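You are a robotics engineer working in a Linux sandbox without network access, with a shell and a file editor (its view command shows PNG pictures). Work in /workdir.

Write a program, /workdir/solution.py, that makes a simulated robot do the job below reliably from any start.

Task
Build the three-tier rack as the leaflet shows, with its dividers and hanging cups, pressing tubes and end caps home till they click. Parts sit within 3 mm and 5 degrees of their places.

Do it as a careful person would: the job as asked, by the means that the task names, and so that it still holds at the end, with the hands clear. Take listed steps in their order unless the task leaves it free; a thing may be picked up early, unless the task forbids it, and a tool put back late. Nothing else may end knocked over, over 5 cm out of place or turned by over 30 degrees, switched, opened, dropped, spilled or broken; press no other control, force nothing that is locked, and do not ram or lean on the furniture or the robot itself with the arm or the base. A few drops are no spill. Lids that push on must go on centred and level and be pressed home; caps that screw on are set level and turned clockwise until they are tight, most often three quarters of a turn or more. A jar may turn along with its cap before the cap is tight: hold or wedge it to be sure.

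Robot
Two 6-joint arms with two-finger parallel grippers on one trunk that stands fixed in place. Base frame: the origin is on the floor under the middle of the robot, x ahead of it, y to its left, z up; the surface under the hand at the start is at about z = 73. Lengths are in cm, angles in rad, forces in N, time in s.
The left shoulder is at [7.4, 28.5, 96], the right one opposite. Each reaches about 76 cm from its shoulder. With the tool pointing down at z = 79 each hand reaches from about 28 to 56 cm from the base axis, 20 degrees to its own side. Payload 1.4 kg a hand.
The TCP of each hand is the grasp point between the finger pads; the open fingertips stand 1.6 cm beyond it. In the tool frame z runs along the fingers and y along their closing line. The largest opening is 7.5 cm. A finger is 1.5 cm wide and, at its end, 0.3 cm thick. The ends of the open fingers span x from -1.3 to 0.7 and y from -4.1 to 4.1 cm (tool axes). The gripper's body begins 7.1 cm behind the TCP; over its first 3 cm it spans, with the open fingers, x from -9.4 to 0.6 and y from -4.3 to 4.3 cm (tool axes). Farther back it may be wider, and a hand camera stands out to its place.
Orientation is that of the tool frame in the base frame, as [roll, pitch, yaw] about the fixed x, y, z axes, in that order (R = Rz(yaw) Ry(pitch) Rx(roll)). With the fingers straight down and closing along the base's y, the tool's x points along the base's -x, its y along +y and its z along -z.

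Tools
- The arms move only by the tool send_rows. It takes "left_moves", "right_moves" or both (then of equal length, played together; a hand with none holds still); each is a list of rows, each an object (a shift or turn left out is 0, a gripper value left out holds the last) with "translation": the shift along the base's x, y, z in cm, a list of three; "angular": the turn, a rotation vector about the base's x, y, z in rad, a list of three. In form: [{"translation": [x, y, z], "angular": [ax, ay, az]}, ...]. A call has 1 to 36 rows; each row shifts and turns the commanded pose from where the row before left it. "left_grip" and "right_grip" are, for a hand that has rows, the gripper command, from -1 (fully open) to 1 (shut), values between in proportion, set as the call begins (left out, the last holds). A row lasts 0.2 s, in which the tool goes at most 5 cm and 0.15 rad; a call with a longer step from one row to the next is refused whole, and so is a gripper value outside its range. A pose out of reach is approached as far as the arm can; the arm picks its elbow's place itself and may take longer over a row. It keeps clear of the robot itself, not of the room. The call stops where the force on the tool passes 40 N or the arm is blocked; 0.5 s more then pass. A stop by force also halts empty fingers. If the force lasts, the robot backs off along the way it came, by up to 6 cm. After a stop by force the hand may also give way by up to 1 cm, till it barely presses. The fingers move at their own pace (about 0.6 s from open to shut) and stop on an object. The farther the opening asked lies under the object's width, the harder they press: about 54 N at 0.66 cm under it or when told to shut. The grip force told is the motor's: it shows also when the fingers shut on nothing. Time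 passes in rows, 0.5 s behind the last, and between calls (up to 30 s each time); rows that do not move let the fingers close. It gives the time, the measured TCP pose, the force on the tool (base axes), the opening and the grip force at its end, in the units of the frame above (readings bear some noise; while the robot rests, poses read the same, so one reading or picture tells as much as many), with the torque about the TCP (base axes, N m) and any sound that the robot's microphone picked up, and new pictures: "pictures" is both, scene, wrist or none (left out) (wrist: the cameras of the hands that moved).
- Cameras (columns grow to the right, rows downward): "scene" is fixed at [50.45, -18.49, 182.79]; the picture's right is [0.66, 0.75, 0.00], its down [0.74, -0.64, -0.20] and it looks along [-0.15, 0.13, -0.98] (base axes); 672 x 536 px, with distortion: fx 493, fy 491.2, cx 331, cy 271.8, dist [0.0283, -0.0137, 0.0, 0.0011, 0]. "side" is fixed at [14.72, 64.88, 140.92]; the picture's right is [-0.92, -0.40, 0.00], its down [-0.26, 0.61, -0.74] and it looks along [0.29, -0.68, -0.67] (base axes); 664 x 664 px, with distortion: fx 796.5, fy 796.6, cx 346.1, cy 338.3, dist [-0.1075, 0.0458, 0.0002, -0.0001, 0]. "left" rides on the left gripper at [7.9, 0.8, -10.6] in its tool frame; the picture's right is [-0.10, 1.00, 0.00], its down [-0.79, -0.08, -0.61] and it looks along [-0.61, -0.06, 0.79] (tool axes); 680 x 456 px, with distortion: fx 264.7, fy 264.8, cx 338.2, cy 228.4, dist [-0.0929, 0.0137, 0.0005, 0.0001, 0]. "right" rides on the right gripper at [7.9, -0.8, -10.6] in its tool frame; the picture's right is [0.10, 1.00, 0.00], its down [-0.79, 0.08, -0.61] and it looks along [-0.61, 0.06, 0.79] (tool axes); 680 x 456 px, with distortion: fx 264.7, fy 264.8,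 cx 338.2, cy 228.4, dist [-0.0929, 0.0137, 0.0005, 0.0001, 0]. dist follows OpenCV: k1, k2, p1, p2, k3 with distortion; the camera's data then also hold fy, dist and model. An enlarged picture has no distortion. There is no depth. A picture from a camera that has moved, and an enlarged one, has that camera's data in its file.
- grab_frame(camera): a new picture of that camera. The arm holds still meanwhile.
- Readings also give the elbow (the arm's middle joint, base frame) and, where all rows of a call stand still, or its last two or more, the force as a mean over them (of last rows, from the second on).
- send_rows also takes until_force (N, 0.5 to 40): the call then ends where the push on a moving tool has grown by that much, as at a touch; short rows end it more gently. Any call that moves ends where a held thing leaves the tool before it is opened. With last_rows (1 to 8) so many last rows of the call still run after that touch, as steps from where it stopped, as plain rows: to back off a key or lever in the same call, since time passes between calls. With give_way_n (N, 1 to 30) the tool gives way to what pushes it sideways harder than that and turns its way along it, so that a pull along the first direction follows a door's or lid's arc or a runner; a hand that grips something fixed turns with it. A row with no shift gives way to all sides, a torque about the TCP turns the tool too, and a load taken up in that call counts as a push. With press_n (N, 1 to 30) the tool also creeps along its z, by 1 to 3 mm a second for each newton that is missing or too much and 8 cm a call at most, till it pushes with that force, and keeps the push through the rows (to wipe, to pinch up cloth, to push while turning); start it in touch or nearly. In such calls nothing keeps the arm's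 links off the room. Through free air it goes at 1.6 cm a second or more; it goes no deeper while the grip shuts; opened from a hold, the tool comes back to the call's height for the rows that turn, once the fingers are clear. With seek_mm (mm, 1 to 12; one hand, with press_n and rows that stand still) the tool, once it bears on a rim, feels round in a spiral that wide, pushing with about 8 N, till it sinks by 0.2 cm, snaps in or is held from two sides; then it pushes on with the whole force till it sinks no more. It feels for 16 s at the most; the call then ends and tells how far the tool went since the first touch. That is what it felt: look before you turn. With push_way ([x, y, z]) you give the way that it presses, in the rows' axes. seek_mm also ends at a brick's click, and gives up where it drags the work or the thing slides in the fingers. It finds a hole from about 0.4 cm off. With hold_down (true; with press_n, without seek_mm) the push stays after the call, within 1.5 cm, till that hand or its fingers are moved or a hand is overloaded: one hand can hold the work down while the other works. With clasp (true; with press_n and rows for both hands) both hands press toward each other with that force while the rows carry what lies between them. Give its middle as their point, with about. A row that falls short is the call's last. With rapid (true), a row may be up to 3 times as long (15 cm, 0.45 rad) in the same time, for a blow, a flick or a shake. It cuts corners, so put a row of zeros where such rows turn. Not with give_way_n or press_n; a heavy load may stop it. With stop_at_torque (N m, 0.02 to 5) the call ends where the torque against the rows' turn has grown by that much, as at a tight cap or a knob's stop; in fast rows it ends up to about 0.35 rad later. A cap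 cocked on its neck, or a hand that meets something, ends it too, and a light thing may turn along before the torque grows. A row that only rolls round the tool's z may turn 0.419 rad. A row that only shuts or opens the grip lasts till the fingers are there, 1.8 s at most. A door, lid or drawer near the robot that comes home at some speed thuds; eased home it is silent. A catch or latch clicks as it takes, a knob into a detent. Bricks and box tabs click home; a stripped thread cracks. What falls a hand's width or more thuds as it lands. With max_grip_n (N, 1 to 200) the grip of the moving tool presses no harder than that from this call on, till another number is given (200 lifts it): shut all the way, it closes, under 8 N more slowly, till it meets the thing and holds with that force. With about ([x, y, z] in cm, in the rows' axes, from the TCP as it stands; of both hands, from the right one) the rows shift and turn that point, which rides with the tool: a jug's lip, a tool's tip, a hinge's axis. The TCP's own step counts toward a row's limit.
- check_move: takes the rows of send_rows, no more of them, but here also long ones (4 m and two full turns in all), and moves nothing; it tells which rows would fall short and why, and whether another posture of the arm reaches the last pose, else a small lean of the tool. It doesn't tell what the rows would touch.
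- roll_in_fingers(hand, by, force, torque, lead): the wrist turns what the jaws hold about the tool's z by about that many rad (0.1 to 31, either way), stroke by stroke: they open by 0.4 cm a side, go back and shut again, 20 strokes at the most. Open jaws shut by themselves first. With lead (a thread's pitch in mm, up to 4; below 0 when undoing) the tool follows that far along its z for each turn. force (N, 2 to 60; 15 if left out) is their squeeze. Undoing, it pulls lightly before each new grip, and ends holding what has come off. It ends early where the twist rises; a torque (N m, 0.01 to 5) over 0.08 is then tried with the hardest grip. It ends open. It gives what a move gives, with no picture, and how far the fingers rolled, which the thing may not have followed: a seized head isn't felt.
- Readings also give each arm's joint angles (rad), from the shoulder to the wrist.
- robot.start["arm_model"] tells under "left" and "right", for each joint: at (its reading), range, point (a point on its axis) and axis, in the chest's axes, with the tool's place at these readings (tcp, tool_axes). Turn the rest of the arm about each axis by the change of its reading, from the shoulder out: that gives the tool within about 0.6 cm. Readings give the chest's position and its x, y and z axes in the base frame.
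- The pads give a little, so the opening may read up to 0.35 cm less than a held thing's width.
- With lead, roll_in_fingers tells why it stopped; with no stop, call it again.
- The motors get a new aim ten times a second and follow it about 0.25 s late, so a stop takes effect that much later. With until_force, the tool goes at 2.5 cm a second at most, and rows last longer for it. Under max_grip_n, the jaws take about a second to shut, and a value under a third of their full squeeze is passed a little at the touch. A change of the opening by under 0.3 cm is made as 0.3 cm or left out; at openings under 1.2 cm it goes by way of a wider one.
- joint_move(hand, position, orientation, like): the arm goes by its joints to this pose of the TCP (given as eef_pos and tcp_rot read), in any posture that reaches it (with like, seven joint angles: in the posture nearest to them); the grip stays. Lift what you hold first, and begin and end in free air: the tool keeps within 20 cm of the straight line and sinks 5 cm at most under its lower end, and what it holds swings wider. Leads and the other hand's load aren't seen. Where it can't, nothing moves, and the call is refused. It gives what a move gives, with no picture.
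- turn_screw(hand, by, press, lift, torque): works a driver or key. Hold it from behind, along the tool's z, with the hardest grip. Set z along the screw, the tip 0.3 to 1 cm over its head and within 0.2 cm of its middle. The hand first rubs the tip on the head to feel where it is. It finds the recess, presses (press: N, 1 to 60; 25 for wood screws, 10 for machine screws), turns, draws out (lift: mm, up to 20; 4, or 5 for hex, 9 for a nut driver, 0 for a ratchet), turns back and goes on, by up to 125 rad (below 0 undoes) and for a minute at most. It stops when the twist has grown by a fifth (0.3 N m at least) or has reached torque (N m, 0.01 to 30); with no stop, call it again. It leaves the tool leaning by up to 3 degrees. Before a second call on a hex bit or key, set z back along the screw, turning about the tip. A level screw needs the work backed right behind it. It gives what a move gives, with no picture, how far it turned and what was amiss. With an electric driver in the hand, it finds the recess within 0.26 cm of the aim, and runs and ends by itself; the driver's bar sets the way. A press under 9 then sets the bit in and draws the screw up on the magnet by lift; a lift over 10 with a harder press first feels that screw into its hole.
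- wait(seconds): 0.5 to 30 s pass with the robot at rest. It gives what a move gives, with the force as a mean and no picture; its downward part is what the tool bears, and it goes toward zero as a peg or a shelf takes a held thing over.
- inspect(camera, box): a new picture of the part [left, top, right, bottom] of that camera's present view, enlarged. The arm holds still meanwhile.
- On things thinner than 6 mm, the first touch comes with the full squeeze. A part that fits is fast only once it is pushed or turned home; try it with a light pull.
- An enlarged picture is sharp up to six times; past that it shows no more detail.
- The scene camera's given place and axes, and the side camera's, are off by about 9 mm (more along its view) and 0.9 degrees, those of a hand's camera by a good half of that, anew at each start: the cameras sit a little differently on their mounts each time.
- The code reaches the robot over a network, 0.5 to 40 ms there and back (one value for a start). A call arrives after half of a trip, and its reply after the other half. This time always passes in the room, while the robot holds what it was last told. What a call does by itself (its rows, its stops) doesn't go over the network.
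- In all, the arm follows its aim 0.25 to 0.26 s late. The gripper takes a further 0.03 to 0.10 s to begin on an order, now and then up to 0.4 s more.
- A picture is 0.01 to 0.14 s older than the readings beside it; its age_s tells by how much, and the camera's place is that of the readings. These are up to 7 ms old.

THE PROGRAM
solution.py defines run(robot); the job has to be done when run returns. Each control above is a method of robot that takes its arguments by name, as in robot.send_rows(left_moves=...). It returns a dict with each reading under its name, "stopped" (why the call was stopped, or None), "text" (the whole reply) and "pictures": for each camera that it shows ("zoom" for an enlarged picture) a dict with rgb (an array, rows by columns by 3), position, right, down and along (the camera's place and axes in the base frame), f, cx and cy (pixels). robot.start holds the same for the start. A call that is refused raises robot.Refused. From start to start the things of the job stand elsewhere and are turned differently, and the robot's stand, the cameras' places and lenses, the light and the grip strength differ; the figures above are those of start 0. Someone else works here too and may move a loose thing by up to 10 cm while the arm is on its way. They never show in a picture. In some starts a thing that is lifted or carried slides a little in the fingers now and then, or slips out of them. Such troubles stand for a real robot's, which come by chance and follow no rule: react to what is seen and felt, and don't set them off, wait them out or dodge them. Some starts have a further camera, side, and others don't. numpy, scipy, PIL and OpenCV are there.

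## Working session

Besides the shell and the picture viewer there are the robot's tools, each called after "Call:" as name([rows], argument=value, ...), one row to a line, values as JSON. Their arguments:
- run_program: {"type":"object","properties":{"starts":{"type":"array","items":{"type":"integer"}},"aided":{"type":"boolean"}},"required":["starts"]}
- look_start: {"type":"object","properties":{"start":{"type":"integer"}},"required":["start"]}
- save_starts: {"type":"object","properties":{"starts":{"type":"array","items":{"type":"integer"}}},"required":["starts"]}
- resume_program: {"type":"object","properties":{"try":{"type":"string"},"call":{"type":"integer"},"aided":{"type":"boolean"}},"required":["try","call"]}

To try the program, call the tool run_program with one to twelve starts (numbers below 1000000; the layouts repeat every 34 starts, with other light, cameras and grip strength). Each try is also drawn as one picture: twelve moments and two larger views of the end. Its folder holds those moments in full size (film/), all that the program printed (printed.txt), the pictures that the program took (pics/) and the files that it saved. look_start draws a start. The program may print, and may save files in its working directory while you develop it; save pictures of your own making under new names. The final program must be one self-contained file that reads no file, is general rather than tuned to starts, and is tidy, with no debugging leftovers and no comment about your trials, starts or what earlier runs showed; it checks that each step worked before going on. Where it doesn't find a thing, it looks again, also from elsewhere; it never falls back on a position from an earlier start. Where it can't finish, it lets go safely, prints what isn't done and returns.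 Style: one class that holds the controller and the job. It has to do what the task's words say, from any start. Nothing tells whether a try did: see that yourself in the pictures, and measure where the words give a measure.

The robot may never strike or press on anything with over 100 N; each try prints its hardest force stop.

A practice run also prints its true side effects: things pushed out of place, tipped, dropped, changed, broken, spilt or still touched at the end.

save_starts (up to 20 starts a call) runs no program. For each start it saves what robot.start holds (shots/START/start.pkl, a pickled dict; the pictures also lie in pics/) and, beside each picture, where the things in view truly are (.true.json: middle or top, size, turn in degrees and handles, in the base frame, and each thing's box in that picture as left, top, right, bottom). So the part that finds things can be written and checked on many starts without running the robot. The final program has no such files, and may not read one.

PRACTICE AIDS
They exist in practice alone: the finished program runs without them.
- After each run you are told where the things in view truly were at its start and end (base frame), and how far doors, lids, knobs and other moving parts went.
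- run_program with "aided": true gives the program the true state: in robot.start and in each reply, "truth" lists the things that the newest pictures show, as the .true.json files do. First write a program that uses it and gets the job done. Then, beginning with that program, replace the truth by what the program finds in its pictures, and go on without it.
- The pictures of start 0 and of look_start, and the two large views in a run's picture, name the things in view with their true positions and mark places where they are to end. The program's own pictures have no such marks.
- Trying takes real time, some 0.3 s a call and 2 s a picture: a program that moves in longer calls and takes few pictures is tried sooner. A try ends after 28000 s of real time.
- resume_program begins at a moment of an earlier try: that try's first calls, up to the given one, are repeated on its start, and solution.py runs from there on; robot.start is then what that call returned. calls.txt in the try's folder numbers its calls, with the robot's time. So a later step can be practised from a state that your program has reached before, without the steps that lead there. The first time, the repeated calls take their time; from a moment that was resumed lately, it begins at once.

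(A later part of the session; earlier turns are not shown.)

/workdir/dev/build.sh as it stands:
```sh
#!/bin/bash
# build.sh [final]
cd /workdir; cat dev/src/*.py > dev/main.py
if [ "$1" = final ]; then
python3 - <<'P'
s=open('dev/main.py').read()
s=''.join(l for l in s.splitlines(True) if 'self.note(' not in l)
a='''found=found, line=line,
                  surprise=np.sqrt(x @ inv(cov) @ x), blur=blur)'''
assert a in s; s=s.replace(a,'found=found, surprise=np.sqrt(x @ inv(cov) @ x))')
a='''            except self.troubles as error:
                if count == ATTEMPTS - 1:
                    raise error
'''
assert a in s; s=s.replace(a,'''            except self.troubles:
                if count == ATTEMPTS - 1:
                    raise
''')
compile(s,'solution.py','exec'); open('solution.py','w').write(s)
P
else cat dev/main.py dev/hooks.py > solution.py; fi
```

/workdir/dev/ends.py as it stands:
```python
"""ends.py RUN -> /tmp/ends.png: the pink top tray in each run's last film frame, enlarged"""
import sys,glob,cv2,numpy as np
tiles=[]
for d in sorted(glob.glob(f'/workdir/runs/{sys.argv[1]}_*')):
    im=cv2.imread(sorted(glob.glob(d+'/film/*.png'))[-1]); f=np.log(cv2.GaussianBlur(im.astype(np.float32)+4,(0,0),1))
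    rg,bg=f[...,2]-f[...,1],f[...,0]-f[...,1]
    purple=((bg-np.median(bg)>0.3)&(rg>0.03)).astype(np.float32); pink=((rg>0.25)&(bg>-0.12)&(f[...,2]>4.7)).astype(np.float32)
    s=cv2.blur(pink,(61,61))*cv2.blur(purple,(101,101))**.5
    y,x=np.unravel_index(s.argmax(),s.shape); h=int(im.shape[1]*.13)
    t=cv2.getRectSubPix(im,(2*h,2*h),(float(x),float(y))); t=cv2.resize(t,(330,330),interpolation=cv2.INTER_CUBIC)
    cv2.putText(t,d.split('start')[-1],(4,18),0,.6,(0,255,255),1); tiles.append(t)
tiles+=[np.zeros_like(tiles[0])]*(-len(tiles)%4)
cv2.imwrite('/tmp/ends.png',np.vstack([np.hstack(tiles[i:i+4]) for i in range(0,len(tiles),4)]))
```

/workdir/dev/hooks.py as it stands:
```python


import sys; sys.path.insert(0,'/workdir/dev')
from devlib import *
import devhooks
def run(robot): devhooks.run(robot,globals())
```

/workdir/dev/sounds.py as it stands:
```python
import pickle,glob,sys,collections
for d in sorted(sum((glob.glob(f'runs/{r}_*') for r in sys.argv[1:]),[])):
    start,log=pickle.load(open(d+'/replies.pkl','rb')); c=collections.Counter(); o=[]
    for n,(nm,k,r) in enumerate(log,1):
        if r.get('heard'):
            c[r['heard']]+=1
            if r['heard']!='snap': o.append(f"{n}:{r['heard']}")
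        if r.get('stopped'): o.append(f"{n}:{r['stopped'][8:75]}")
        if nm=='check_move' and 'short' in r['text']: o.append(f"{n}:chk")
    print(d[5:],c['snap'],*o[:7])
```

```bash
cd /workdir; for d in runs/038_*; do echo == $d; grep -E "TROUBLE|PICK|SLEWED|grip (left|right) 0 " $d/log.txt | cut -c1-110; done; grep -A14 PICK runs/038_start271/log.txt | grep -E "PICK|fit" | cut -c1-150 | head -40
```

```text
== runs/038_start271
  50    48 PICK cup right [34.154 13.798 78.384] z [-0.005  0.498 -0.867] strain 0.0 cost 3.641 w 0.25 to [41.
  59    63   grip right 0 -> 0.2 52.3
  73    76 SLEWED 30
  73    76 PICK cup right [32.989 -1.954 78.456] z [ 0.022  0.082 -0.996] strain 0.0 cost 2.814 w 0.25 to [38.
  80    83   grip right 0 -> 0.2 52.0
  95    96 SLEWED 30
  95    96 PICK cup right [40.707 13.306 78.278] z [ 0.478  0.521 -0.708] strain 0.0 cost 3.127 w 0.25 to [37.
 102   105   grip right 0 -> 0.2 52.0
 116   117 SLEWED 15
 116   117 PICK cup left [39.877 -4.101 78.346] z [ 0.389 -0.317 -0.865] strain 0.0 cost 2.769 w 0.25 to [36.4
 127   139   grip left 0 -> 0.2 52.1
 139   153 SLEWED 15
 139   153 PICK cup left [36.268 14.604 78.444] z [ 0.042  0.078 -0.996] strain 0.0 cost 3.256 w 0.25 to [39.2
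 147   166   grip left 0 -> 0.2 51.8
 161   177 SLEWED 30
 161   177 PICK cup left [38.182  1.626 78.418] z [-0.071 -0.053 -0.996] strain 0.052 cost 2.834 w 0.25 to [34
 169   191   grip left 0 -> 0.2 52.5
 183   205 SLEWED 30
== runs/038_start272
  47    52 PICK cup right [24.468  0.028 78.493] z [-0.323  0.117 -0.939] strain 0.0 cost 3.334 w 0.25 to [29.
  57    66   grip right 0 -> 1.4 54.2
  57    66 TROUBLE RuntimeError('the fingers missed the cup')
  62    69 PICK cup left [23.703 -0.226 78.475] z [-0.292 -0.182 -0.939] strain 0.0 cost 4.816 w 0.25 to [28.7
  74    90   grip left 0 -> 0.2 54.4
  87   101 SLEWED 30
  87   101 PICK cup right [ 18.543 -16.016  78.49 ] z [-0.294  0.175 -0.94 ] strain 0.0 cost 4.519 w 0.25 to [
  96   113   grip right 0 -> 0.22 53.8
 110   124 SLEWED 30
 110   124 PICK cup right [27.274  0.086 78.496] z [ 0.043  0.075 -0.996] strain 0.0 cost 2.735 w 0.25 to [33.
 119   140   grip right 0 -> 0.2 54.4
 130   151 SLEWED 15
 130   151 PICK cup right [ 24.201 -19.267  78.475] z [-0.203  0.276 -0.94 ] strain 0.0 cost 3.136 w 0.25 to [
 139   163   grip right 0 -> 0.2 54.0
 151   179 SLEWED 15
 151   179 PICK cup left [31.911  5.105 78.481] z [-0.017 -0.085 -0.996] strain 0.0 cost 3.511 w 0.25 to [37.0
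 162   201   grip left 0 -> 0.2 54.3
 176   215 SLEWED 30
 176   215 PICK cup right [ 27.078 -14.007  78.5  ] z [ 0.044 -0.075 -0.996] strain 0.0 cost 3.054 w 0.25 to [
 183   225   grip right 0 -> 0.2 53.7
 196   236 SLEWED 30
== runs/038_start273
  44    46 PICK cup right [25.325 11.897 78.572] z [ 0.036  0.078 -0.996] strain 0.0 cost 2.925 w 0.25 to [24.
  53    61   grip right 0 -> 0.2 60.1
  66    71 SLEWED 30
  66    71 PICK cup right [32.583 -1.004 78.572] z [-0.038  0.078 -0.996] strain 0.0 cost 2.814 w 0.25 to [32.
  73    78   grip right 0 -> 0.2 59.7
  87    90 SLEWED 30
  87    90 PICK cup right [23.027 10.615 78.365] z [-0.024  0.707 -0.707] strain 0.0 cost 3.127 w 0.25 to [33.
  94    96   grip right 0 -> 0.2 60.1
 107   108 SLEWED 15
 107   108 PICK cup left [33.932 -1.452 78.472] z [ 0.12  -0.486 -0.866] strain 0.0 cost 2.769 w 0.25 to [27.6
 119   130   grip left 0 -> 0.2 60.5
 131   142 SLEWED 15
 131   142 PICK cup right [31.969  7.466 78.443] z [ 0.037  0.499 -0.866] strain 0.0 cost 3.101 w 0.25 to [27.
 141   163   grip right 0 -> 0.2 60.3
 155   176 SLEWED 30
 155   176 PICK cup right [29.505 -3.473 78.47 ] z [-0.046  0.496 -0.867] strain 0.0 cost 3.463 w 0.25 to [28.
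 163   184   grip right 0 -> 0.2 59.7
 175   194 SLEWED 30
== runs/038_start274
  49    50 PICK cup right [ 37.487 -24.631  78.527] z [-0.004 -0.091 -0.996] strain 0.012 cost 2.964 w 0.25 to
  59    62   grip right 0 -> 0.19 53.7
  74    82 SLEWED 30
  74    82 PICK cup right [ 34.767 -14.39   78.574] z [ 0.056 -0.066 -0.996] strain 0.0 cost 2.814 w 0.25 to [
  82    94   grip right 0 -> 0.19 54.4
  95   110 SLEWED 30
  95   110 PICK cup left [37.993 -6.079 78.441] z [ 0.174 -0.467 -0.867] strain 0.0 cost 2.827 w 0.25 to [42.8
 105   130   grip left 0 -> 0.2 54.1
 117   141 SLEWED 15
 117   141 PICK cup left [ 39.931 -15.485  78.469] z [ 0.125 -0.484 -0.866] strain 0.0 cost 3.161 w 0.25 to [ 
 126   150   grip left 0 -> 0.2 54.3
 138   160 SLEWED 15
 138   160 PICK cup right [41.462 -1.409 78.457] z [-0.25   0.431 -0.867] strain 0.0 cost 3.096 w 0.25 to [39.
 151   185   grip right 0 -> 0.2 54.2
 163   196 SLEWED 30
 163   196 PICK cup left [ 41.127 -13.663  78.337] z [ 0.615 -0.35  -0.707] strain 0.0 cost 3.261 w 0.25 to [ 
 173   216   grip left 0 -> 0.2 53.9
 186   227 SLEWED 30
  50    48 PICK cup right [34.154 13.798 78.384] z [-0.005  0.498 -0.867] strain 0.0 cost 3.641 w 0.25 to [41.654 11.955 73.475  0.    -0.    -2.582]
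  55    59    fit right cup n 433 q 0.74 s 1.0 blur 8.6 [-0.095 -0.113  0.133 -0.007  0.005  0.002]
  55    59    fitW right cup n 433 q 0.75 s 0.9 blur 24.3 [-0.101 -0.113  0.131 -0.007  0.005  0.004]
  57    60    fit right cup n 392 q 0.67 s 0.7 blur 4.6 [ 0.008  0.021  0.074 -0.002  0.002  0.   ]
  57    60    fitW right cup n 383 q 0.69 s 0.5 blur 22.5 [ 0.001  0.023  0.072 -0.002  0.002  0.001]
  61    64    fit right cup n 378 q 0.66 s 1.1 blur 6.3 [-0.213 -0.002  0.214 -0.001  0.007  0.001]
  61    64    fitW right cup n 377 q 0.67 s 0.5 blur 13.6 [-0.225  0.006  0.207 -0.     0.008  0.002]
  64    68    fit right cup n 381 q 0.84 s 0.7 blur 2.9 [-0.073 -0.003 -0.037  0.001 -0.004 -0.001]
  65    68    fit scene green tray n 863 q 0.88 s 0.4 blur 0.9 [ 0.06  -0.005  0.155  0.    -0.     0.   ]
  66    68    fit scene pink tray n 891 q 0.97 s 0.1 blur 0.9 [-0.012 -0.01   0.069  0.     0.    -0.   ]
  73    76 PICK cup right [32.989 -1.954 78.456] z [ 0.022  0.082 -0.996] strain 0.0 cost 2.814 w 0.25 to [38.948 -5.553 73.46   0.     0.     2.203]
  76    79    fit right cup n 429 q 0.79 s 1.3 blur 7.5 [-0.02  -0.192 -0.064 -0.     0.006 -0.005]
  76    79    fitW right cup n 429 q 0.79 s 0.7 blur 28.5 [-0.021 -0.192 -0.062 -0.     0.006 -0.006]
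  78    81    fit right cup n 376 q 0.73 s 0.5 blur 4.8 [-0.001  0.014  0.012  0.002  0.003  0.   ]
  78    81    fitW right cup n 376 q 0.72 s 0.4 blur 27.5 [-0.003  0.015  0.013  0.002  0.003  0.001]
  82    85    fit right cup n 325 q 0.69 s 1.2 blur 6.6 [ 0.235 -0.034  0.172 -0.001 -0.005  0.001]
  82    85    fitW right cup n 325 q 0.70 s 0.7 blur 14.4 [ 0.232 -0.039  0.177 -0.002 -0.005  0.001]
  85    88    fit right cup n 326 q 0.65 s 0.3 blur 3.0 [-0.008  0.     0.028 -0.001 -0.002  0.001]
  85    88    fitW right cup n 326 q 0.65 s 0.2 blur 13.0 [-0.008  0.001  0.028 -0.001 -0.002  0.002]
  86    88    fit scene green tray n 863 q 0.89 s 0.3 blur 0.9 [ 0.056 -0.005  0.14   0.    -0.     0.   ]
  95    96 PICK cup right [40.707 13.306 78.278] z [ 0.478  0.521 -0.708] strain 0.0 cost 3.127 w 0.25 to [37.641 14.949 73.468  0.     0.    -1.561]
  98   101    fit right cup n 421 q 0.87 s 1.4 blur 6.8 [-0.321 -0.077  0.001  0.004 -0.002 -0.002]
 100   103    fit right cup n 417 q 0.80 s 0.8 blur 4.6 [-0.057 -0.008  0.019  0.002 -0.004 -0.003]
 100   103    fitW right cup n 417 q 0.80 s 0.5 blur 23.1 [-0.065 -0.008  0.017  0.002 -0.004 -0.003]
 104   107    fit right cup n 387 q 0.82 s 0.6 blur 6.9 [-0.08   0.002  0.063  0.003  0.01  -0.003]
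 107   110    fit right cup n 387 q 0.69 s 0.8 blur 3.1 [ 0.039 -0.018  0.011  0.001 -0.003 -0.001]
 107   110    fitW right cup n 382 q 0.72 s 0.5 blur 13.8 [ 0.081  0.021 -0.016  0.002 -0.019 -0.002]
 108   110    fit scene green tray n 863 q 0.90 s 0.3 blur 0.9 [ 0.061 -0.006  0.154  0.    -0.     0.   ]
 109   110    fit scene pink tray n 890 q 0.97 s 0.1 blur 0.9 [-0.007 -0.007  0.043  0.    -0.    -0.   ]
 110   110    fit scene cream tray n 905 q 0.92 s 0.5 blur 0.8 [-0.046  0.038  0.192 -0.    -0.     0.   ]
 116   117 PICK cup left [39.877 -4.101 78.346] z [ 0.389 -0.317 -0.865] strain 0.0 cost 2.769 w 0.25 to [36.49   1.468 73.451 -0.     0.     1.155]
 123   135    fit left cup n 380 q 0.92 s 2.1 blur 9.6 [-0.525  0.179  0.172  0.004  0.004  0.001]
 125   137    fit left cup n 365 q 0.86 s 0.6 blur 5.1 [ 0.011 -0.024  0.033  0.003 -0.002  0.004]
 129   141    fit left cup n 364 q 0.74 s 1.3 blur 6.7 [ 0.209  0.003 -0.015 -0.003 -0.002  0.01 ]
 129   141    fitW left cup n 366 q 0.81 s 1.4 blur 14.5 [ 0.211  0.04  -0.033  0.003 -0.005  0.013]
 132   146    fit left cup n 374 q 0.71 s 0.6 blur 3.0 [ 0.045 -0.003  0.013  0.     0.001  0.003]
 132   146    fitW left cup n 374 q 0.71 s 0.5 blur 13.2 [ 0.045 -0.002  0.013  0.     0.001  0.004]
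 133   146    fit scene pink tray n 890 q 0.96 s 0.1 blur 0.9 [-0.007 -0.005  0.035 -0.    -0.    -0.   ]
 134   146    fit scene cap n 138 q 0.75 s 0.3 blur 1.1 [-0.457  0.126 -0.043 -0.001 -0.001 -0.   ]
 134   146    fitW scene cap n 138 q 0.75 s 0.2 blur 23.5 [-0.437  0.12  -0.04  -0.002 -0.002 -0.   ]
```

```bash
cd /workdir; echo run > dev/mode.txt; dev/build.sh; mkdir -p bak/src_039; cp dev/src/*.py bak/src_039/
```

```text
(no output)
```

Call:
run_program(starts=[261,275,276,277,278,279,280,281,282,283,284,285])

```text
start 261: the program ran to its end; ended at 1093 s after 794 calls; force stops 0; side effects: none; picture: runs/039_start261/film.png
truly, at the start (base frame, cm): cream rack tray middle [45.9, 4.0, 75.4], turned 179.0 degrees; green rack tray middle [25.9, 31.1, 75.4], turned 75.0 degrees; pink rack tray middle [28.3, -32.8, 75.4], turned -75.0 degrees; yellow tray divider middle [40.5, 39.9, 76.2], turned -90.0 degrees; yellow tray divider middle [40.5, 35.3, 76.2], turned -90.0 degrees; yellow tray divider middle [40.5, 30.7, 76.2], turned -90.0 degrees; yellow tray divider middle [40.5, 26.1, 76.2], turned -90.0 degrees; purple hanging cup middle [27.4, 3.8, 76.0], turned -14.0 degrees; purple hanging cup middle [39.1, -7.7, 76.0], turned 45.0 degrees; long white tube middle [51.0, 39.9, 80.2], turned -90.0 degrees; long white tube middle [51.0, 35.3, 80.2], turned -90.0 degrees; long white tube middle [51.0, 30.7, 80.2], turned -90.0 degrees; long white tube middle [51.0, 26.1, 80.2], turned -90.0 degrees; short blue tube middle [51.0, -18.1, 79.0], turned -90.0 degrees; short blue tube middle [51.0, -22.7, 79.0], turned -90.0 degrees; short blue tube middle [51.0, -27.3, 79.0], turned -90.0 degrees
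truly, at the end (base frame, cm): cream rack tray middle [33.2, -0.6, 75.4], turned 90.0 degrees; green rack tray middle [33.2, -0.6, 89.0], turned -90.0 degrees; pink rack tray middle [33.2, -0.6, 100.1], turned 90.0 degrees; yellow tray divider middle [33.2, -0.6, 100.7], turned -91.0 degrees; yellow tray divider middle [33.2, -0.6, 89.6], turned -90.0 degrees; yellow tray divider middle [33.2, 2.1, 76.0], turned -91.0 degrees; yellow tray divider middle [33.2, -3.4, 76.0], turned -90.0 degrees; purple hanging cup middle [26.3, -4.5, 99.7], turned -90.0 degrees; purple hanging cup middle [26.3, 3.4, 99.7], turned -90.0 degrees; long white tube middle [29.2, 8.3, 82.1], turned 150.0 degrees; long white tube middle [37.2, 8.3, 82.1], turned 90.0 degrees; long white tube middle [29.2, -9.6, 82.1], turned 89.0 degrees; long white tube middle [37.2, -9.6, 82.1], turned 104.0 degrees; short blue tube middle [37.2, 8.3, 94.4], turned -31.0 degrees; short blue tube middle [29.2, 8.3, 94.4], turned -151.0 degrees; short blue tube middle [37.2, -9.6, 94.4], turned -14.0 degrees

start 275: the program ran to its end; ended at 1163 s after 849 calls; force stops 0; side effects: none; picture: runs/039_start275/film.png
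truly, at the start (base frame, cm): cream rack tray middle [46.3, 12.9, 75.4], turned 123.0 degrees; green rack tray middle [36.5, 37.3, 75.4], turned -89.0 degrees; pink rack tray middle [37.1, -20.7, 75.4], turned -89.0 degrees; yellow tray divider middle [50.5, 44.4, 76.2], turned -89.0 degrees; yellow tray divider middle [50.5, 39.8, 76.2], turned -89.0 degrees; yellow tray divider middle [50.5, 35.2, 76.2], turned -89.0 degrees; yellow tray divider middle [50.6, 30.6, 76.2], turned -89.0 degrees; purple hanging cup middle [31.0, 17.8, 76.0], turned 77.0 degrees; purple hanging cup middle [33.2, -5.9, 76.0], turned 93.0 degrees; long white tube middle [60.9, 44.5, 80.2], turned -89.0 degrees; long white tube middle [61.0, 39.9, 80.2], turned -89.0 degrees; long white tube middle [61.0, 35.3, 80.2], turned -89.0 degrees; long white tube middle [61.1, 30.7, 80.2], turned -89.0 degrees; short blue tube middle [61.5, -13.5, 79.0], turned -89.0 degrees; short blue tube middle [61.6, -18.1, 79.0], turned -89.0 degrees; short blue tube middle [61.6, -22.7, 79.0], turned -89.0 degrees
truly, at the end (base frame, cm): cream rack tray middle [37.4, 4.1, 75.4], turned 91.0 degrees; green rack tray middle [37.4, 4.1, 89.0], turned -90.0 degrees; pink rack tray middle [37.4, 4.1, 100.1], turned -90.0 degrees; yellow tray divider middle [37.4, 4.1, 100.7], turned -89.0 degrees; yellow tray divider middle [37.4, 4.2, 89.6], turned -90.0 degrees; yellow tray divider middle [37.4, 6.8, 76.0], turned -90.0 degrees; yellow tray divider middle [37.4, 1.4, 76.0], turned -90.0 degrees; purple hanging cup middle [30.5, 8.1, 99.7], turned -90.0 degrees; purple hanging cup middle [30.5, 0.0, 99.7], turned -90.0 degrees; long white tube middle [33.3, 13.1, 82.1], turned -179.0 degrees; long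 white tube middle [41.3, 13.1, 82.1], turned 166.0 degrees; long white tube middle [33.5, -4.8, 82.1], turned 135.0 degrees; long white tube middle [41.5, -4.8, 82.1], turned 166.0 degrees; short blue tube middle [41.3, 13.1, 94.4], turned -75.0 degrees; short blue tube middle [33.3, 13.0, 94.4], turned 16.0 degrees; short blue tube middle [41.5, -4.8, 94.4], turned -59.0 degrees

start 276: the program ran to its end; ended at 1039 s after 779 calls; force stops 0; side effects: none; picture: runs/039_start276/film.png
truly, at the start (base frame, cm): cream rack tray middle [42.9, 1.6, 75.4], turned -157.0 degrees; green rack tray middle [26.5, 23.0, 75.4], turned -90.0 degrees; pink rack tray middle [28.0, -36.6, 75.4], turned 77.0 degrees; yellow tray divider middle [40.5, 29.9, 76.2], turned -90.0 degrees; yellow tray divider middle [40.5, 25.3, 76.2], turned -90.0 degrees; yellow tray divider middle [40.5, 20.7, 76.2], turned -90.0 degrees; yellow tray divider middle [40.5, 16.1, 76.2], turned -90.0 degrees; purple hanging cup middle [23.6, 3.5, 76.0], turned 170.0 degrees; purple hanging cup middle [50.9, -16.0, 76.0], turned -21.0 degrees; long white tube middle [51.0, 29.9, 80.2], turned -90.0 degrees; long white tube middle [51.0, 25.3, 80.2], turned -90.0 degrees; long white tube middle [51.0, 20.7, 80.2], turned -90.0 degrees; long white tube middle [51.0, 16.1, 80.2], turned -90.0 degrees; short blue tube middle [51.0, -28.1, 79.0], turned -90.0 degrees; short blue tube middle [51.0, -32.7, 79.0], turned -90.0 degrees; short blue tube middle [51.0, -37.3, 79.0], turned -90.0 degrees
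truly, at the end (base frame, cm): cream rack tray middle [33.1, -1.1, 75.4], turned -89.0 degrees; green rack tray middle [33.1, -1.1, 89.0], turned -89.0 degrees; pink rack tray middle [33.1, -1.1, 100.1], turned -89.0 degrees; yellow tray divider middle [33.1, -1.1, 100.7], turned -89.0 degrees; yellow tray divider middle [33.1, -1.1, 89.6], turned -89.0 degrees; yellow tray divider middle [33.1, -3.8, 76.0], turned -89.0 degrees; yellow tray divider middle [33.0, 1.6, 76.0], turned -89.0 degrees; purple hanging cup middle [26.3, -5.2, 99.7], turned -89.0 degrees; purple hanging cup middle [26.1, 2.8, 99.7], turned -89.0 degrees; long white tube middle [28.9, 7.8, 82.1], turned -179.0 degrees; long white tube middle [36.9, 7.9, 82.1], turned -104.0 degrees; long white tube middle [29.3, -10.1, 82.1], turned -104.0 degrees; long white tube middle [37.3, -9.9, 82.1], turned 136.0 degrees; short blue tube middle [36.9, 7.9, 94.4], turned 31.0 degrees; short blue tube middle [28.9, 7.8, 94.4], turned 16.0 degrees; short blue tube middle [37.3, -10.0, 94.4], turned -14.0 degrees

start 277: the program ran to its end; ended at 1089 s after 820 calls; force stops 0; side effects: none; picture: runs/039_start277/film.png
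truly, at the start (base frame, cm): cream rack tray middle [49.5, 2.6, 75.4], turned 101.0 degrees; green rack tray middle [32.9, 31.7, 75.4], turned 90.0 degrees; pink rack tray middle [36.5, -30.0, 75.4], turned -90.0 degrees; yellow tray divider middle [50.5, 34.9, 76.2], turned -90.0 degrees; yellow tray divider middle [50.5, 30.3, 76.2], turned -90.0 degrees; yellow tray divider middle [50.5, 25.7, 76.2], turned -90.0 degrees; yellow tray divider middle [50.5, 21.1, 76.2], turned -90.0 degrees; purple hanging cup middle [36.2, 14.6, 76.0], turned 64.0 degrees; purple hanging cup middle [28.5, -4.2, 76.0], turned 82.0 degrees; long white tube middle [61.0, 34.9, 80.2], turned -90.0 degrees; long white tube middle [61.0, 30.3, 80.2], turned -90.0 degrees; long white tube middle [61.0, 25.7, 80.2], turned -90.0 degrees; long white tube middle [61.0, 21.1, 80.2], turned -90.0 degrees; short blue tube middle [61.0, -23.1, 79.0], turned -90.0 degrees; short blue tube middle [61.0, -27.7, 79.0], turned -90.0 degrees; short blue tube middle [61.0, -32.3, 79.0], turned -90.0 degrees
truly, at the end (base frame, cm): cream rack tray middle [36.9, -0.7, 75.4], turned 89.0 degrees; green rack tray middle [36.9, -0.7, 89.0], turned 89.0 degrees; pink rack tray middle [36.9, -0.7, 100.1], turned -91.0 degrees; yellow tray divider middle [37.0, -0.7, 100.7], turned -91.0 degrees; yellow tray divider middle [36.9, -0.7, 89.6], turned -91.0 degrees; yellow tray divider middle [36.9, 2.0, 76.0], turned -91.0 degrees; yellow tray divider middle [36.9, -3.4, 76.0], turned -91.0 degrees; purple hanging cup middle [30.0, -4.7, 99.7], turned -91.0 degrees; purple hanging cup middle [30.1, 3.4, 99.7], turned -91.0 degrees; long white tube middle [33.0, 8.3, 82.1], turned 163.0 degrees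; long white tube middle [41.0, 8.2, 82.1], turned 134.0 degrees; long white tube middle [32.8, -9.6, 82.1], turned 134.0 degrees; long white tube middle [40.8, -9.7, 82.1], turned 165.0 degrees; short blue tube middle [41.0, 8.2, 94.4], turned -47.0 degrees; short blue tube middle [33.0, 8.3, 94.4], turned -16.0 degrees; short blue tube middle [40.8, -9.7, 94.4], turned -46.0 degrees

start 278: the program ran to its end; ended at 1042 s after 770 calls; force stops 0; side effects: none; picture: runs/039_start278/film.png
truly, at the start (base frame, cm): cream rack tray middle [43.6, 4.1, 75.4], turned 20.0 degrees; green rack tray middle [26.5, 28.0, 75.4], turned -90.0 degrees; pink rack tray middle [26.5, -30.0, 75.4], turned -90.0 degrees; yellow tray divider middle [40.5, 34.9, 76.2], turned -90.0 degrees; yellow tray divider middle [40.5, 30.3, 76.2], turned -90.0 degrees; yellow tray divider middle [40.5, 25.7, 76.2], turned -90.0 degrees; yellow tray divider middle [40.5, 21.1, 76.2], turned -90.0 degrees; purple hanging cup middle [24.3, 2.6, 76.0], turned -143.0 degrees; purple hanging cup middle [30.5, -13.0, 76.0], turned -71.0 degrees; long white tube middle [51.0, 34.9, 80.2], turned -90.0 degrees; long white tube middle [51.0, 30.3, 80.2], turned -90.0 degrees; long white tube middle [51.0, 25.7, 80.2], turned -90.0 degrees; long white tube middle [51.0, 21.1, 80.2], turned -90.0 degrees; short blue tube middle [51.0, -23.1, 79.0], turned -90.0 degrees; short blue tube middle [51.0, -27.7, 79.0], turned -90.0 degrees; short blue tube middle [51.0, -32.3, 79.0], turned -90.0 degrees
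truly, at the end (base frame, cm): cream rack tray middle [34.3, -0.4, 75.4], turned -89.0 degrees; green rack tray middle [34.3, -0.4, 89.0], turned 91.0 degrees; pink rack tray middle [34.3, -0.4, 100.1], turned 91.0 degrees; yellow tray divider middle [34.4, -0.4, 100.7], turned -89.0 degrees; yellow tray divider middle [34.3, -0.4, 89.6], turned -89.0 degrees; yellow tray divider middle [34.3, 2.3, 76.0], turned -89.0 degrees; yellow tray divider middle [34.3, -3.1, 76.0], turned -89.0 degrees; purple hanging cup middle [27.4, 3.5, 99.7], turned -89.0 degrees; purple hanging cup middle [27.5, -4.5, 99.7], turned -89.0 degrees; long white tube middle [30.2, 8.5, 82.1], turned 136.0 degrees; long white tube middle [38.2, 8.6, 82.1], turned 90.0 degrees; long white tube middle [30.4, -9.4, 82.1], turned -120.0 degrees; long white tube middle [38.4, -9.3, 82.1], turned -59.0 degrees; short blue tube middle [38.2, 8.6, 94.4], turned 31.0 degrees; short blue tube middle [30.2, 8.5, 94.4], turned 16.0 degrees; short blue tube middle [38.4, -9.3, 94.4], turned -13.0 degrees

start 279: the program ran to its end; ended at 1057 s after 783 calls; force stops 0; side effects: none; picture: runs/039_start279/film.png
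truly, at the start (base frame, cm): cream rack tray middle [50.8, 0.0, 75.4], turned -98.0 degrees; green rack tray middle [32.0, 28.4, 75.4], turned -90.0 degrees; pink rack tray middle [31.7, -36.8, 75.4], turned -78.0 degrees; yellow tray divider middle [46.0, 35.2, 76.2], turned -90.0 degrees; yellow tray divider middle [46.0, 30.6, 76.2], turned -90.0 degrees; yellow tray divider middle [46.0, 26.0, 76.2], turned -90.0 degrees; yellow tray divider middle [45.9, 21.4, 76.2], turned -90.0 degrees; purple hanging cup middle [25.9, 4.1, 76.0], turned -170.0 degrees; purple hanging cup middle [28.3, -11.1, 76.0], turned 112.0 degrees; long white tube middle [56.5, 35.1, 80.2], turned -90.0 degrees; long white tube middle [56.5, 30.5, 80.2], turned -90.0 degrees; long white tube middle [56.5, 25.9, 80.2], turned -90.0 degrees; long white tube middle [56.4, 21.3, 80.2], turned -90.0 degrees; short blue tube middle [56.1, -22.9, 79.0], turned -90.0 degrees; short blue tube middle [56.1, -27.5, 79.0], turned -90.0 degrees; short blue tube middle [56.1, -32.1, 79.0], turned -90.0 degrees
truly, at the end (base frame, cm): cream rack tray middle [34.0, -0.1, 75.4], turned -88.0 degrees; green rack tray middle [34.0, -0.1, 89.0], turned -88.0 degrees; pink rack tray middle [34.0, -0.1, 100.1], turned -88.0 degrees; yellow tray divider middle [34.0, 0.0, 100.7], turned -88.0 degrees; yellow tray divider middle [33.9, 0.0, 89.6], turned -88.0 degrees; yellow tray divider middle [34.1, -2.7, 76.0], turned -88.0 degrees; yellow tray divider middle [33.9, 2.6, 76.0], turned -88.0 degrees; purple hanging cup middle [27.3, -4.4, 99.7], turned -88.0 degrees; purple hanging cup middle [27.0, 3.5, 99.7], turned -88.0 degrees; long white tube middle [29.6, 8.7, 82.1], turned -178.0 degrees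; long white tube middle [37.6, 9.0, 82.1], turned 123.0 degrees; long white tube middle [30.3, -9.2, 82.1], turned 122.0 degrees; long white tube middle [38.3, -8.9, 82.1], turned 138.0 degrees; short blue tube middle [37.6, 9.0, 94.4], turned 61.0 degrees; short blue tube middle [29.6, 8.7, 94.4], turned 1.0 degrees; short blue tube middle [38.3, -8.9, 94.4], turned -13.0 degrees

start 280: the program ran to its end; ended at 1123 s after 826 calls; force stops 0; side effects: none; picture: runs/039_start280/film.png
truly, at the start (base frame, cm): cream rack tray middle [44.9, 4.9, 75.4], turned -90.0 degrees; green rack tray middle [30.1, 36.4, 75.4], turned 76.0 degrees; pink rack tray middle [30.3, -29.3, 75.4], turned 85.0 degrees; yellow tray divider middle [45.4, 40.8, 76.2], turned -90.0 degrees; yellow tray divider middle [45.4, 36.2, 76.2], turned -90.0 degrees; yellow tray divider middle [45.4, 31.6, 76.2], turned -90.0 degrees; yellow tray divider middle [45.4, 27.0, 76.2], turned -90.0 degrees; purple hanging cup middle [31.9, 13.8, 76.0], turned 75.0 degrees; purple hanging cup middle [25.3, -2.3, 76.0], turned -15.0 degrees; long white tube middle [55.9, 40.8, 80.2], turned -90.0 degrees; long white tube middle [55.9, 36.2, 80.2], turned -90.0 degrees; long white tube middle [55.9, 31.6, 80.2], turned -90.0 degrees; long white tube middle [55.9, 27.0, 80.2], turned -90.0 degrees; short blue tube middle [55.9, -17.2, 79.0], turned -90.0 degrees; short blue tube middle [55.9, -21.8, 79.0], turned -90.0 degrees; short blue tube middle [55.9, -26.4, 79.0], turned -90.0 degrees
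truly, at the end (base frame, cm): cream rack tray middle [34.1, 0.1, 75.4], turned -90.0 degrees; green rack tray middle [34.1, 0.1, 89.0], turned 90.0 degrees; pink rack tray middle [34.1, 0.2, 100.1], turned 90.0 degrees; yellow tray divider middle [34.1, 0.1, 100.7], turned -90.0 degrees; yellow tray divider middle [34.1, 0.1, 89.6], turned -90.0 degrees; yellow tray divider middle [34.1, -2.6, 76.0], turned -90.0 degrees; yellow tray divider middle [34.1, 2.8, 76.0], turned -90.0 degrees; purple hanging cup middle [27.2, 4.2, 99.7], turned -90.0 degrees; purple hanging cup middle [27.2, -3.9, 99.7], turned -90.0 degrees; long white tube middle [30.1, 9.0, 82.1], turned -180.0 degrees; long white tube middle [38.1, 9.1, 82.1], turned 120.0 degrees; long white tube middle [30.2, -8.9, 82.1], turned 122.0 degrees; long white tube middle [38.2, -8.8, 82.1], turned 121.0 degrees; short blue tube middle [38.1, 9.1, 94.4], turned 61.0 degrees; short blue tube middle [30.1, 9.1, 94.4], turned 15.0 degrees; short blue tube middle [38.1, -8.8, 94.4], turned -30.0 degrees

start 281: the program ran to its end; ended at 1210 s after 920 calls; force stops 0; side effects: none; picture: runs/039_start281/film.png
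truly, at the start (base frame, cm): cream rack tray middle [51.1, -5.7, 75.4], turned 60.0 degrees; green rack tray middle [31.7, 27.3, 75.4], turned -90.0 degrees; pink rack tray middle [31.7, -30.7, 75.4], turned -90.0 degrees; yellow tray divider middle [45.7, 34.2, 76.2], turned -90.0 degrees; yellow tray divider middle [45.7, 29.6, 76.2], turned -90.0 degrees; yellow tray divider middle [45.7, 25.0, 76.2], turned -90.0 degrees; yellow tray divider middle [45.7, 20.4, 76.2], turned -90.0 degrees; purple hanging cup middle [44.4, 13.2, 76.0], turned 161.0 degrees; purple hanging cup middle [35.9, -1.2, 76.0], turned 25.0 degrees; long white tube middle [56.2, 34.2, 80.2], turned -90.0 degrees; long white tube middle [56.2, 29.6, 80.2], turned -90.0 degrees; long white tube middle [56.2, 25.0, 80.2], turned -90.0 degrees; long white tube middle [56.2, 20.4, 80.2], turned -90.0 degrees; short blue tube middle [56.2, -23.8, 79.0], turned -90.0 degrees; short blue tube middle [56.2, -28.4, 79.0], turned -90.0 degrees; short blue tube middle [56.2, -33.0, 79.0], turned -90.0 degrees
truly, at the end (base frame, cm): cream rack tray middle [34.0, -1.3, 75.4], turned 91.0 degrees; green rack tray middle [34.0, -1.3, 89.0], turned -89.0 degrees; pink rack tray middle [34.0, -1.3, 100.1], turned 91.0 degrees; yellow tray divider middle [34.0, -1.3, 100.7], turned -89.0 degrees; yellow tray divider middle [34.0, -1.3, 89.6], turned -89.0 degrees; yellow tray divider middle [34.0, -4.0, 76.0], turned -89.0 degrees; yellow tray divider middle [33.9, 1.4, 76.0], turned -89.0 degrees; purple hanging cup middle [27.0, 2.7, 99.7], turned -89.0 degrees; purple hanging cup middle [27.1, -5.3, 99.7], turned -89.0 degrees; long white tube middle [29.8, 7.6, 82.1], turned -179.0 degrees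; long white tube middle [37.8, 7.7, 82.1], turned 121.0 degrees; long white tube middle [30.1, -10.3, 82.1], turned 136.0 degrees; long white tube middle [38.1, -10.2, 82.1], turned 136.0 degrees; short blue tube middle [37.8, 7.7, 94.4], turned 15.0 degrees; short blue tube middle [29.8, 7.6, 94.4], turned 0.0 degrees; short blue tube middle [38.1, -10.2, 94.4], turned -14.0 degrees

start 282: the program ran to its end; ended at 1008 s after 765 calls; force stops 0; side effects: none; picture: runs/039_start282/film.png
truly, at the start (base frame, cm): cream rack tray middle [51.9, 12.2, 75.4], turned 97.0 degrees; green rack tray middle [32.4, 37.5, 75.4], turned -90.0 degrees; pink rack tray middle [31.3, -26.4, 75.4], turned 80.0 degrees; yellow tray divider middle [46.4, 44.3, 76.2], turned -90.0 degrees; yellow tray divider middle [46.4, 39.7, 76.2], turned -90.0 degrees; yellow tray divider middle [46.4, 35.1, 76.2], turned -90.0 degrees; yellow tray divider middle [46.3, 30.5, 76.2], turned -90.0 degrees; purple hanging cup middle [30.1, 19.3, 76.0], turned 159.0 degrees; purple hanging cup middle [29.3, 9.9, 76.0], turned 123.0 degrees; long white tube middle [56.9, 44.2, 80.2], turned -90.0 degrees; long white tube middle [56.9, 39.6, 80.2], turned -90.0 degrees; long white tube middle [56.9, 35.0, 80.2], turned -90.0 degrees; long white tube middle [56.8, 30.4, 80.2], turned -90.0 degrees; short blue tube middle [56.5, -13.8, 79.0], turned -90.0 degrees; short blue tube middle [56.5, -18.4, 79.0], turned -90.0 degrees; short blue tube middle [56.4, -23.0, 79.0], turned -90.0 degrees
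truly, at the end (base frame, cm): cream rack tray middle [33.3, -0.3, 75.4], turned 91.0 degrees; green rack tray middle [33.3, -0.4, 89.0], turned -89.0 degrees; pink rack tray middle [33.3, -0.4, 100.1], turned 92.0 degrees; yellow tray divider middle [33.4, -0.4, 100.7], turned -89.0 degrees; yellow tray divider middle [33.4, -0.4, 89.6], turned -89.0 degrees; yellow tray divider middle [33.3, 2.4, 76.0], turned -89.0 degrees; yellow tray divider middle [33.4, -3.1, 76.0], turned -89.0 degrees; purple hanging cup middle [26.6, -4.6, 99.7], turned -88.0 degrees; purple hanging cup middle [26.3, 3.4, 99.7], turned -88.0 degrees; long white tube middle [29.1, 8.5, 82.1], turned 166.0 degrees; long white tube middle [37.1, 8.7, 82.1], turned 106.0 degrees; long white tube middle [29.6, -9.4, 82.1], turned 107.0 degrees; long white tube middle [37.6, -9.2, 82.1], turned 107.0 degrees; short blue tube middle [37.1, 8.7, 94.4], turned 2.0 degrees; short blue tube middle [29.1, 8.5, 94.4], turned 47.0 degrees; short blue tube middle [37.5, -9.2, 94.4], turned -28.0 degrees

start 283: the program ran to its end; ended at 1226 s after 890 calls; force stops 0; side effects: none; picture: runs/039_start283/film.png
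truly, at the start (base frame, cm): cream rack tray middle [46.3, -1.5, 75.4], turned 78.0 degrees; green rack tray middle [26.5, 28.0, 75.4], turned -90.0 degrees; pink rack tray middle [26.8, -33.6, 75.4], turned -87.0 degrees; yellow tray divider middle [40.5, 34.9, 76.2], turned -90.0 degrees; yellow tray divider middle [40.5, 30.3, 76.2], turned -90.0 degrees; yellow tray divider middle [40.5, 25.7, 76.2], turned -90.0 degrees; yellow tray divider middle [40.5, 21.1, 76.2], turned -90.0 degrees; purple hanging cup middle [33.9, -8.7, 76.0], turned -109.0 degrees; purple hanging cup middle [45.2, -17.1, 76.0], turned 3.0 degrees; long white tube middle [51.0, 34.9, 80.2], turned -90.0 degrees; long white tube middle [51.0, 30.3, 80.2], turned -90.0 degrees; long white tube middle [51.0, 25.7, 80.2], turned -90.0 degrees; long white tube middle [51.0, 21.1, 80.2], turned -90.0 degrees; short blue tube middle [51.0, -23.1, 79.0], turned -90.0 degrees; short blue tube middle [51.0, -27.7, 79.0], turned -90.0 degrees; short blue tube middle [51.0, -32.3, 79.0], turned -90.0 degrees
truly, at the end (base frame, cm): cream rack tray middle [33.4, -0.7, 75.4], turned 91.0 degrees; green rack tray middle [33.4, -0.7, 89.0], turned 91.0 degrees; pink rack tray middle [33.3, -0.7, 100.1], turned 91.0 degrees; yellow tray divider middle [33.3, -0.7, 100.7], turned -89.0 degrees; yellow tray divider middle [33.4, -0.7, 89.6], turned -89.0 degrees; yellow tray divider middle [33.4, -3.4, 76.0], turned -89.0 degrees; yellow tray divider middle [33.4, 2.0, 76.0], turned -89.0 degrees; purple hanging cup middle [26.4, 3.3, 99.7], turned -89.0 degrees; purple hanging cup middle [26.5, -4.7, 99.7], turned -89.0 degrees; long white tube middle [29.3, 8.2, 82.1], turned -179.0 degrees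; long white tube middle [37.3, 8.3, 82.1], turned 105.0 degrees; long white tube middle [29.6, -9.7, 82.1], turned -104.0 degrees; long white tube middle [37.6, -9.6, 82.1], turned -59.0 degrees; short blue tube middle [37.3, 8.3, 94.4], turned 31.0 degrees; short blue tube middle [29.3, 8.2, 94.4], turned 16.0 degrees; short blue tube middle [37.5, -9.6, 94.4], turned -15.0 degrees

start 284: the program ran to its end; ended at 1055 s after 791 calls; force stops 0; side effects: none; picture: runs/039_start284/film.png
truly, at the start (base frame, cm): cream rack tray middle [43.5, 2.6, 75.4], turned 141.0 degrees; green rack tray middle [26.5, 28.0, 75.4], turned -90.0 degrees; pink rack tray middle [26.3, -25.6, 75.4], turned 79.0 degrees; yellow tray divider middle [40.5, 34.9, 76.2], turned -90.0 degrees; yellow tray divider middle [40.5, 30.3, 76.2], turned -90.0 degrees; yellow tray divider middle [40.5, 25.7, 76.2], turned -90.0 degrees; yellow tray divider middle [40.5, 21.1, 76.2], turned -90.0 degrees; purple hanging cup middle [23.3, 10.9, 76.0], turned 109.0 degrees; purple hanging cup middle [27.0, -1.9, 76.0], turned 75.0 degrees; long white tube middle [51.0, 34.9, 80.2], turned -90.0 degrees; long white tube middle [51.0, 30.3, 80.2], turned -90.0 degrees; long white tube middle [51.0, 25.7, 80.2], turned -90.0 degrees; long white tube middle [51.0, 21.1, 80.2], turned -90.0 degrees; short blue tube middle [51.0, -23.1, 79.0], turned -90.0 degrees; short blue tube middle [51.0, -27.7, 79.0], turned -90.0 degrees; short blue tube middle [51.0, -32.3, 79.0], turned -90.0 degrees
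truly, at the end (base frame, cm): cream rack tray middle [33.7, -0.2, 75.4], turned 91.0 degrees; green rack tray middle [33.7, -0.2, 89.0], turned 91.0 degrees; pink rack tray middle [33.7, -0.2, 100.1], turned 91.0 degrees; yellow tray divider middle [33.7, -0.1, 100.7], turned -90.0 degrees; yellow tray divider middle [33.7, -0.1, 89.6], turned -90.0 degrees; yellow tray divider middle [33.7, 2.5, 76.0], turned -90.0 degrees; yellow tray divider middle [33.7, -2.9, 76.0], turned -90.0 degrees; purple hanging cup middle [26.7, 3.8, 99.7], turned -89.0 degrees; purple hanging cup middle [26.8, -4.2, 99.7], turned -89.0 degrees; long white tube middle [29.6, 8.7, 82.1], turned 150.0 degrees; long white tube middle [37.6, 8.8, 82.1], turned 91.0 degrees; long white tube middle [29.8, -9.2, 82.1], turned -119.0 degrees; long white tube middle [37.8, -9.1, 82.1], turned -59.0 degrees; short blue tube middle [37.6, 8.8, 94.4], turned 31.0 degrees; short blue tube middle [29.6, 8.7, 94.4], turned 16.0 degrees; short blue tube middle [37.8, -9.1, 94.4], turned -14.0 degrees

start 285: the program ran to its end; ended at 1138 s after 834 calls; force stops 0; side effects: none; picture: runs/039_start285/film.png
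truly, at the start (base frame, cm): cream rack tray middle [36.5, -5.2, 75.4], turned -4.0 degrees; green rack tray middle [31.8, 23.9, 75.4], turned -91.0 degrees; pink rack tray middle [29.7, -39.7, 75.4], turned 108.0 degrees; yellow tray divider middle [45.9, 30.7, 76.2], turned -91.0 degrees; yellow tray divider middle [45.9, 26.1, 76.2], turned -91.0 degrees; yellow tray divider middle [45.8, 21.5, 76.2], turned -91.0 degrees; yellow tray divider middle [45.8, 16.9, 76.2], turned -91.0 degrees; purple hanging cup middle [42.8, 9.5, 76.0], turned 144.0 degrees; purple hanging cup middle [32.1, -15.6, 76.0], turned 1.0 degrees; long white tube middle [56.4, 30.5, 80.2], turned -91.0 degrees; long white tube middle [56.4, 25.9, 80.2], turned -91.0 degrees; long white tube middle [56.3, 21.3, 80.2], turned -91.0 degrees; long white tube middle [56.3, 16.7, 80.2], turned -91.0 degrees; short blue tube middle [55.8, -27.5, 79.0], turned -91.0 degrees; short blue tube middle [55.7, -32.1, 79.0], turned -91.0 degrees; short blue tube middle [55.7, -36.7, 79.0], turned -91.0 degrees
truly, at the end (base frame, cm): cream rack tray middle [34.5, 0.2, 75.4], turned -88.0 degrees; green rack tray middle [34.5, 0.2, 89.0], turned -88.0 degrees; pink rack tray middle [34.5, 0.1, 100.1], turned 92.0 degrees; yellow tray divider middle [34.5, 0.2, 100.7], turned -88.0 degrees; yellow tray divider middle [34.5, 0.2, 89.6], turned -88.0 degrees; yellow tray divider middle [34.3, 2.9, 76.0], turned -88.0 degrees; yellow tray divider middle [34.5, -2.5, 76.0], turned -89.0 degrees; purple hanging cup middle [27.7, -4.0, 99.7], turned -88.0 degrees; purple hanging cup middle [27.5, 4.0, 99.7], turned -88.0 degrees; long white tube middle [30.2, 9.0, 82.1], turned 152.0 degrees; long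 white tube middle [38.2, 9.2, 82.1], turned 106.0 degrees; long white tube middle [30.7, -8.9, 82.1], turned 121.0 degrees; long white tube middle [38.7, -8.7, 82.1], turned 135.0 degrees; short blue tube middle [38.2, 9.2, 94.4], turned 15.0 degrees; short blue tube middle [30.2, 9.0, 94.4], turned 16.0 degrees; short blue tube middle [38.7, -8.7, 94.4], turned -13.0 degrees
```

```bash
cd /workdir; python3 dev/sounds.py 039; for d in runs/039_*; do echo == $d $(cat $d/printed.txt); grep -E "TROUBLE" $d/log.txt | cut -c1-110; done; python3 dev/ends.py 039
```

```text
039_start261 12
039_start275 12
039_start276 12
039_start277 12
039_start278 12
039_start279 12
039_start280 12
039_start281 12
039_start282 12
039_start283 12
039_start284 12
039_start285 12
== runs/039_start261
 714   988 TROUBLE RuntimeError('the cup is not where it was')
== runs/039_start275
  94   102 TROUBLE RuntimeError('something has been moved')
== runs/039_start276
== runs/039_start277
 742   972 TROUBLE RuntimeError('the cup sits 0.2 cm beside its place')
== runs/039_start278
== runs/039_start279
== runs/039_start280
== runs/039_start281
 855  1130 TROUBLE RuntimeError('the cup sits 0.2 cm beside its place')
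== runs/039_start282
 694   920 TROUBLE RuntimeError('the cup sits 0.2 cm beside its place')
== runs/039_start283
  69    75 TROUBLE RuntimeError('something has been moved')
 802  1103 TROUBLE RuntimeError('the cup sits 0.2 cm beside its place')
 839  1163 TROUBLE RuntimeError('the cup sits 0.2 cm beside its place')
== runs/039_start284
== runs/039_start285
 685   930 TROUBLE RuntimeError('the cap is not where it was')
```

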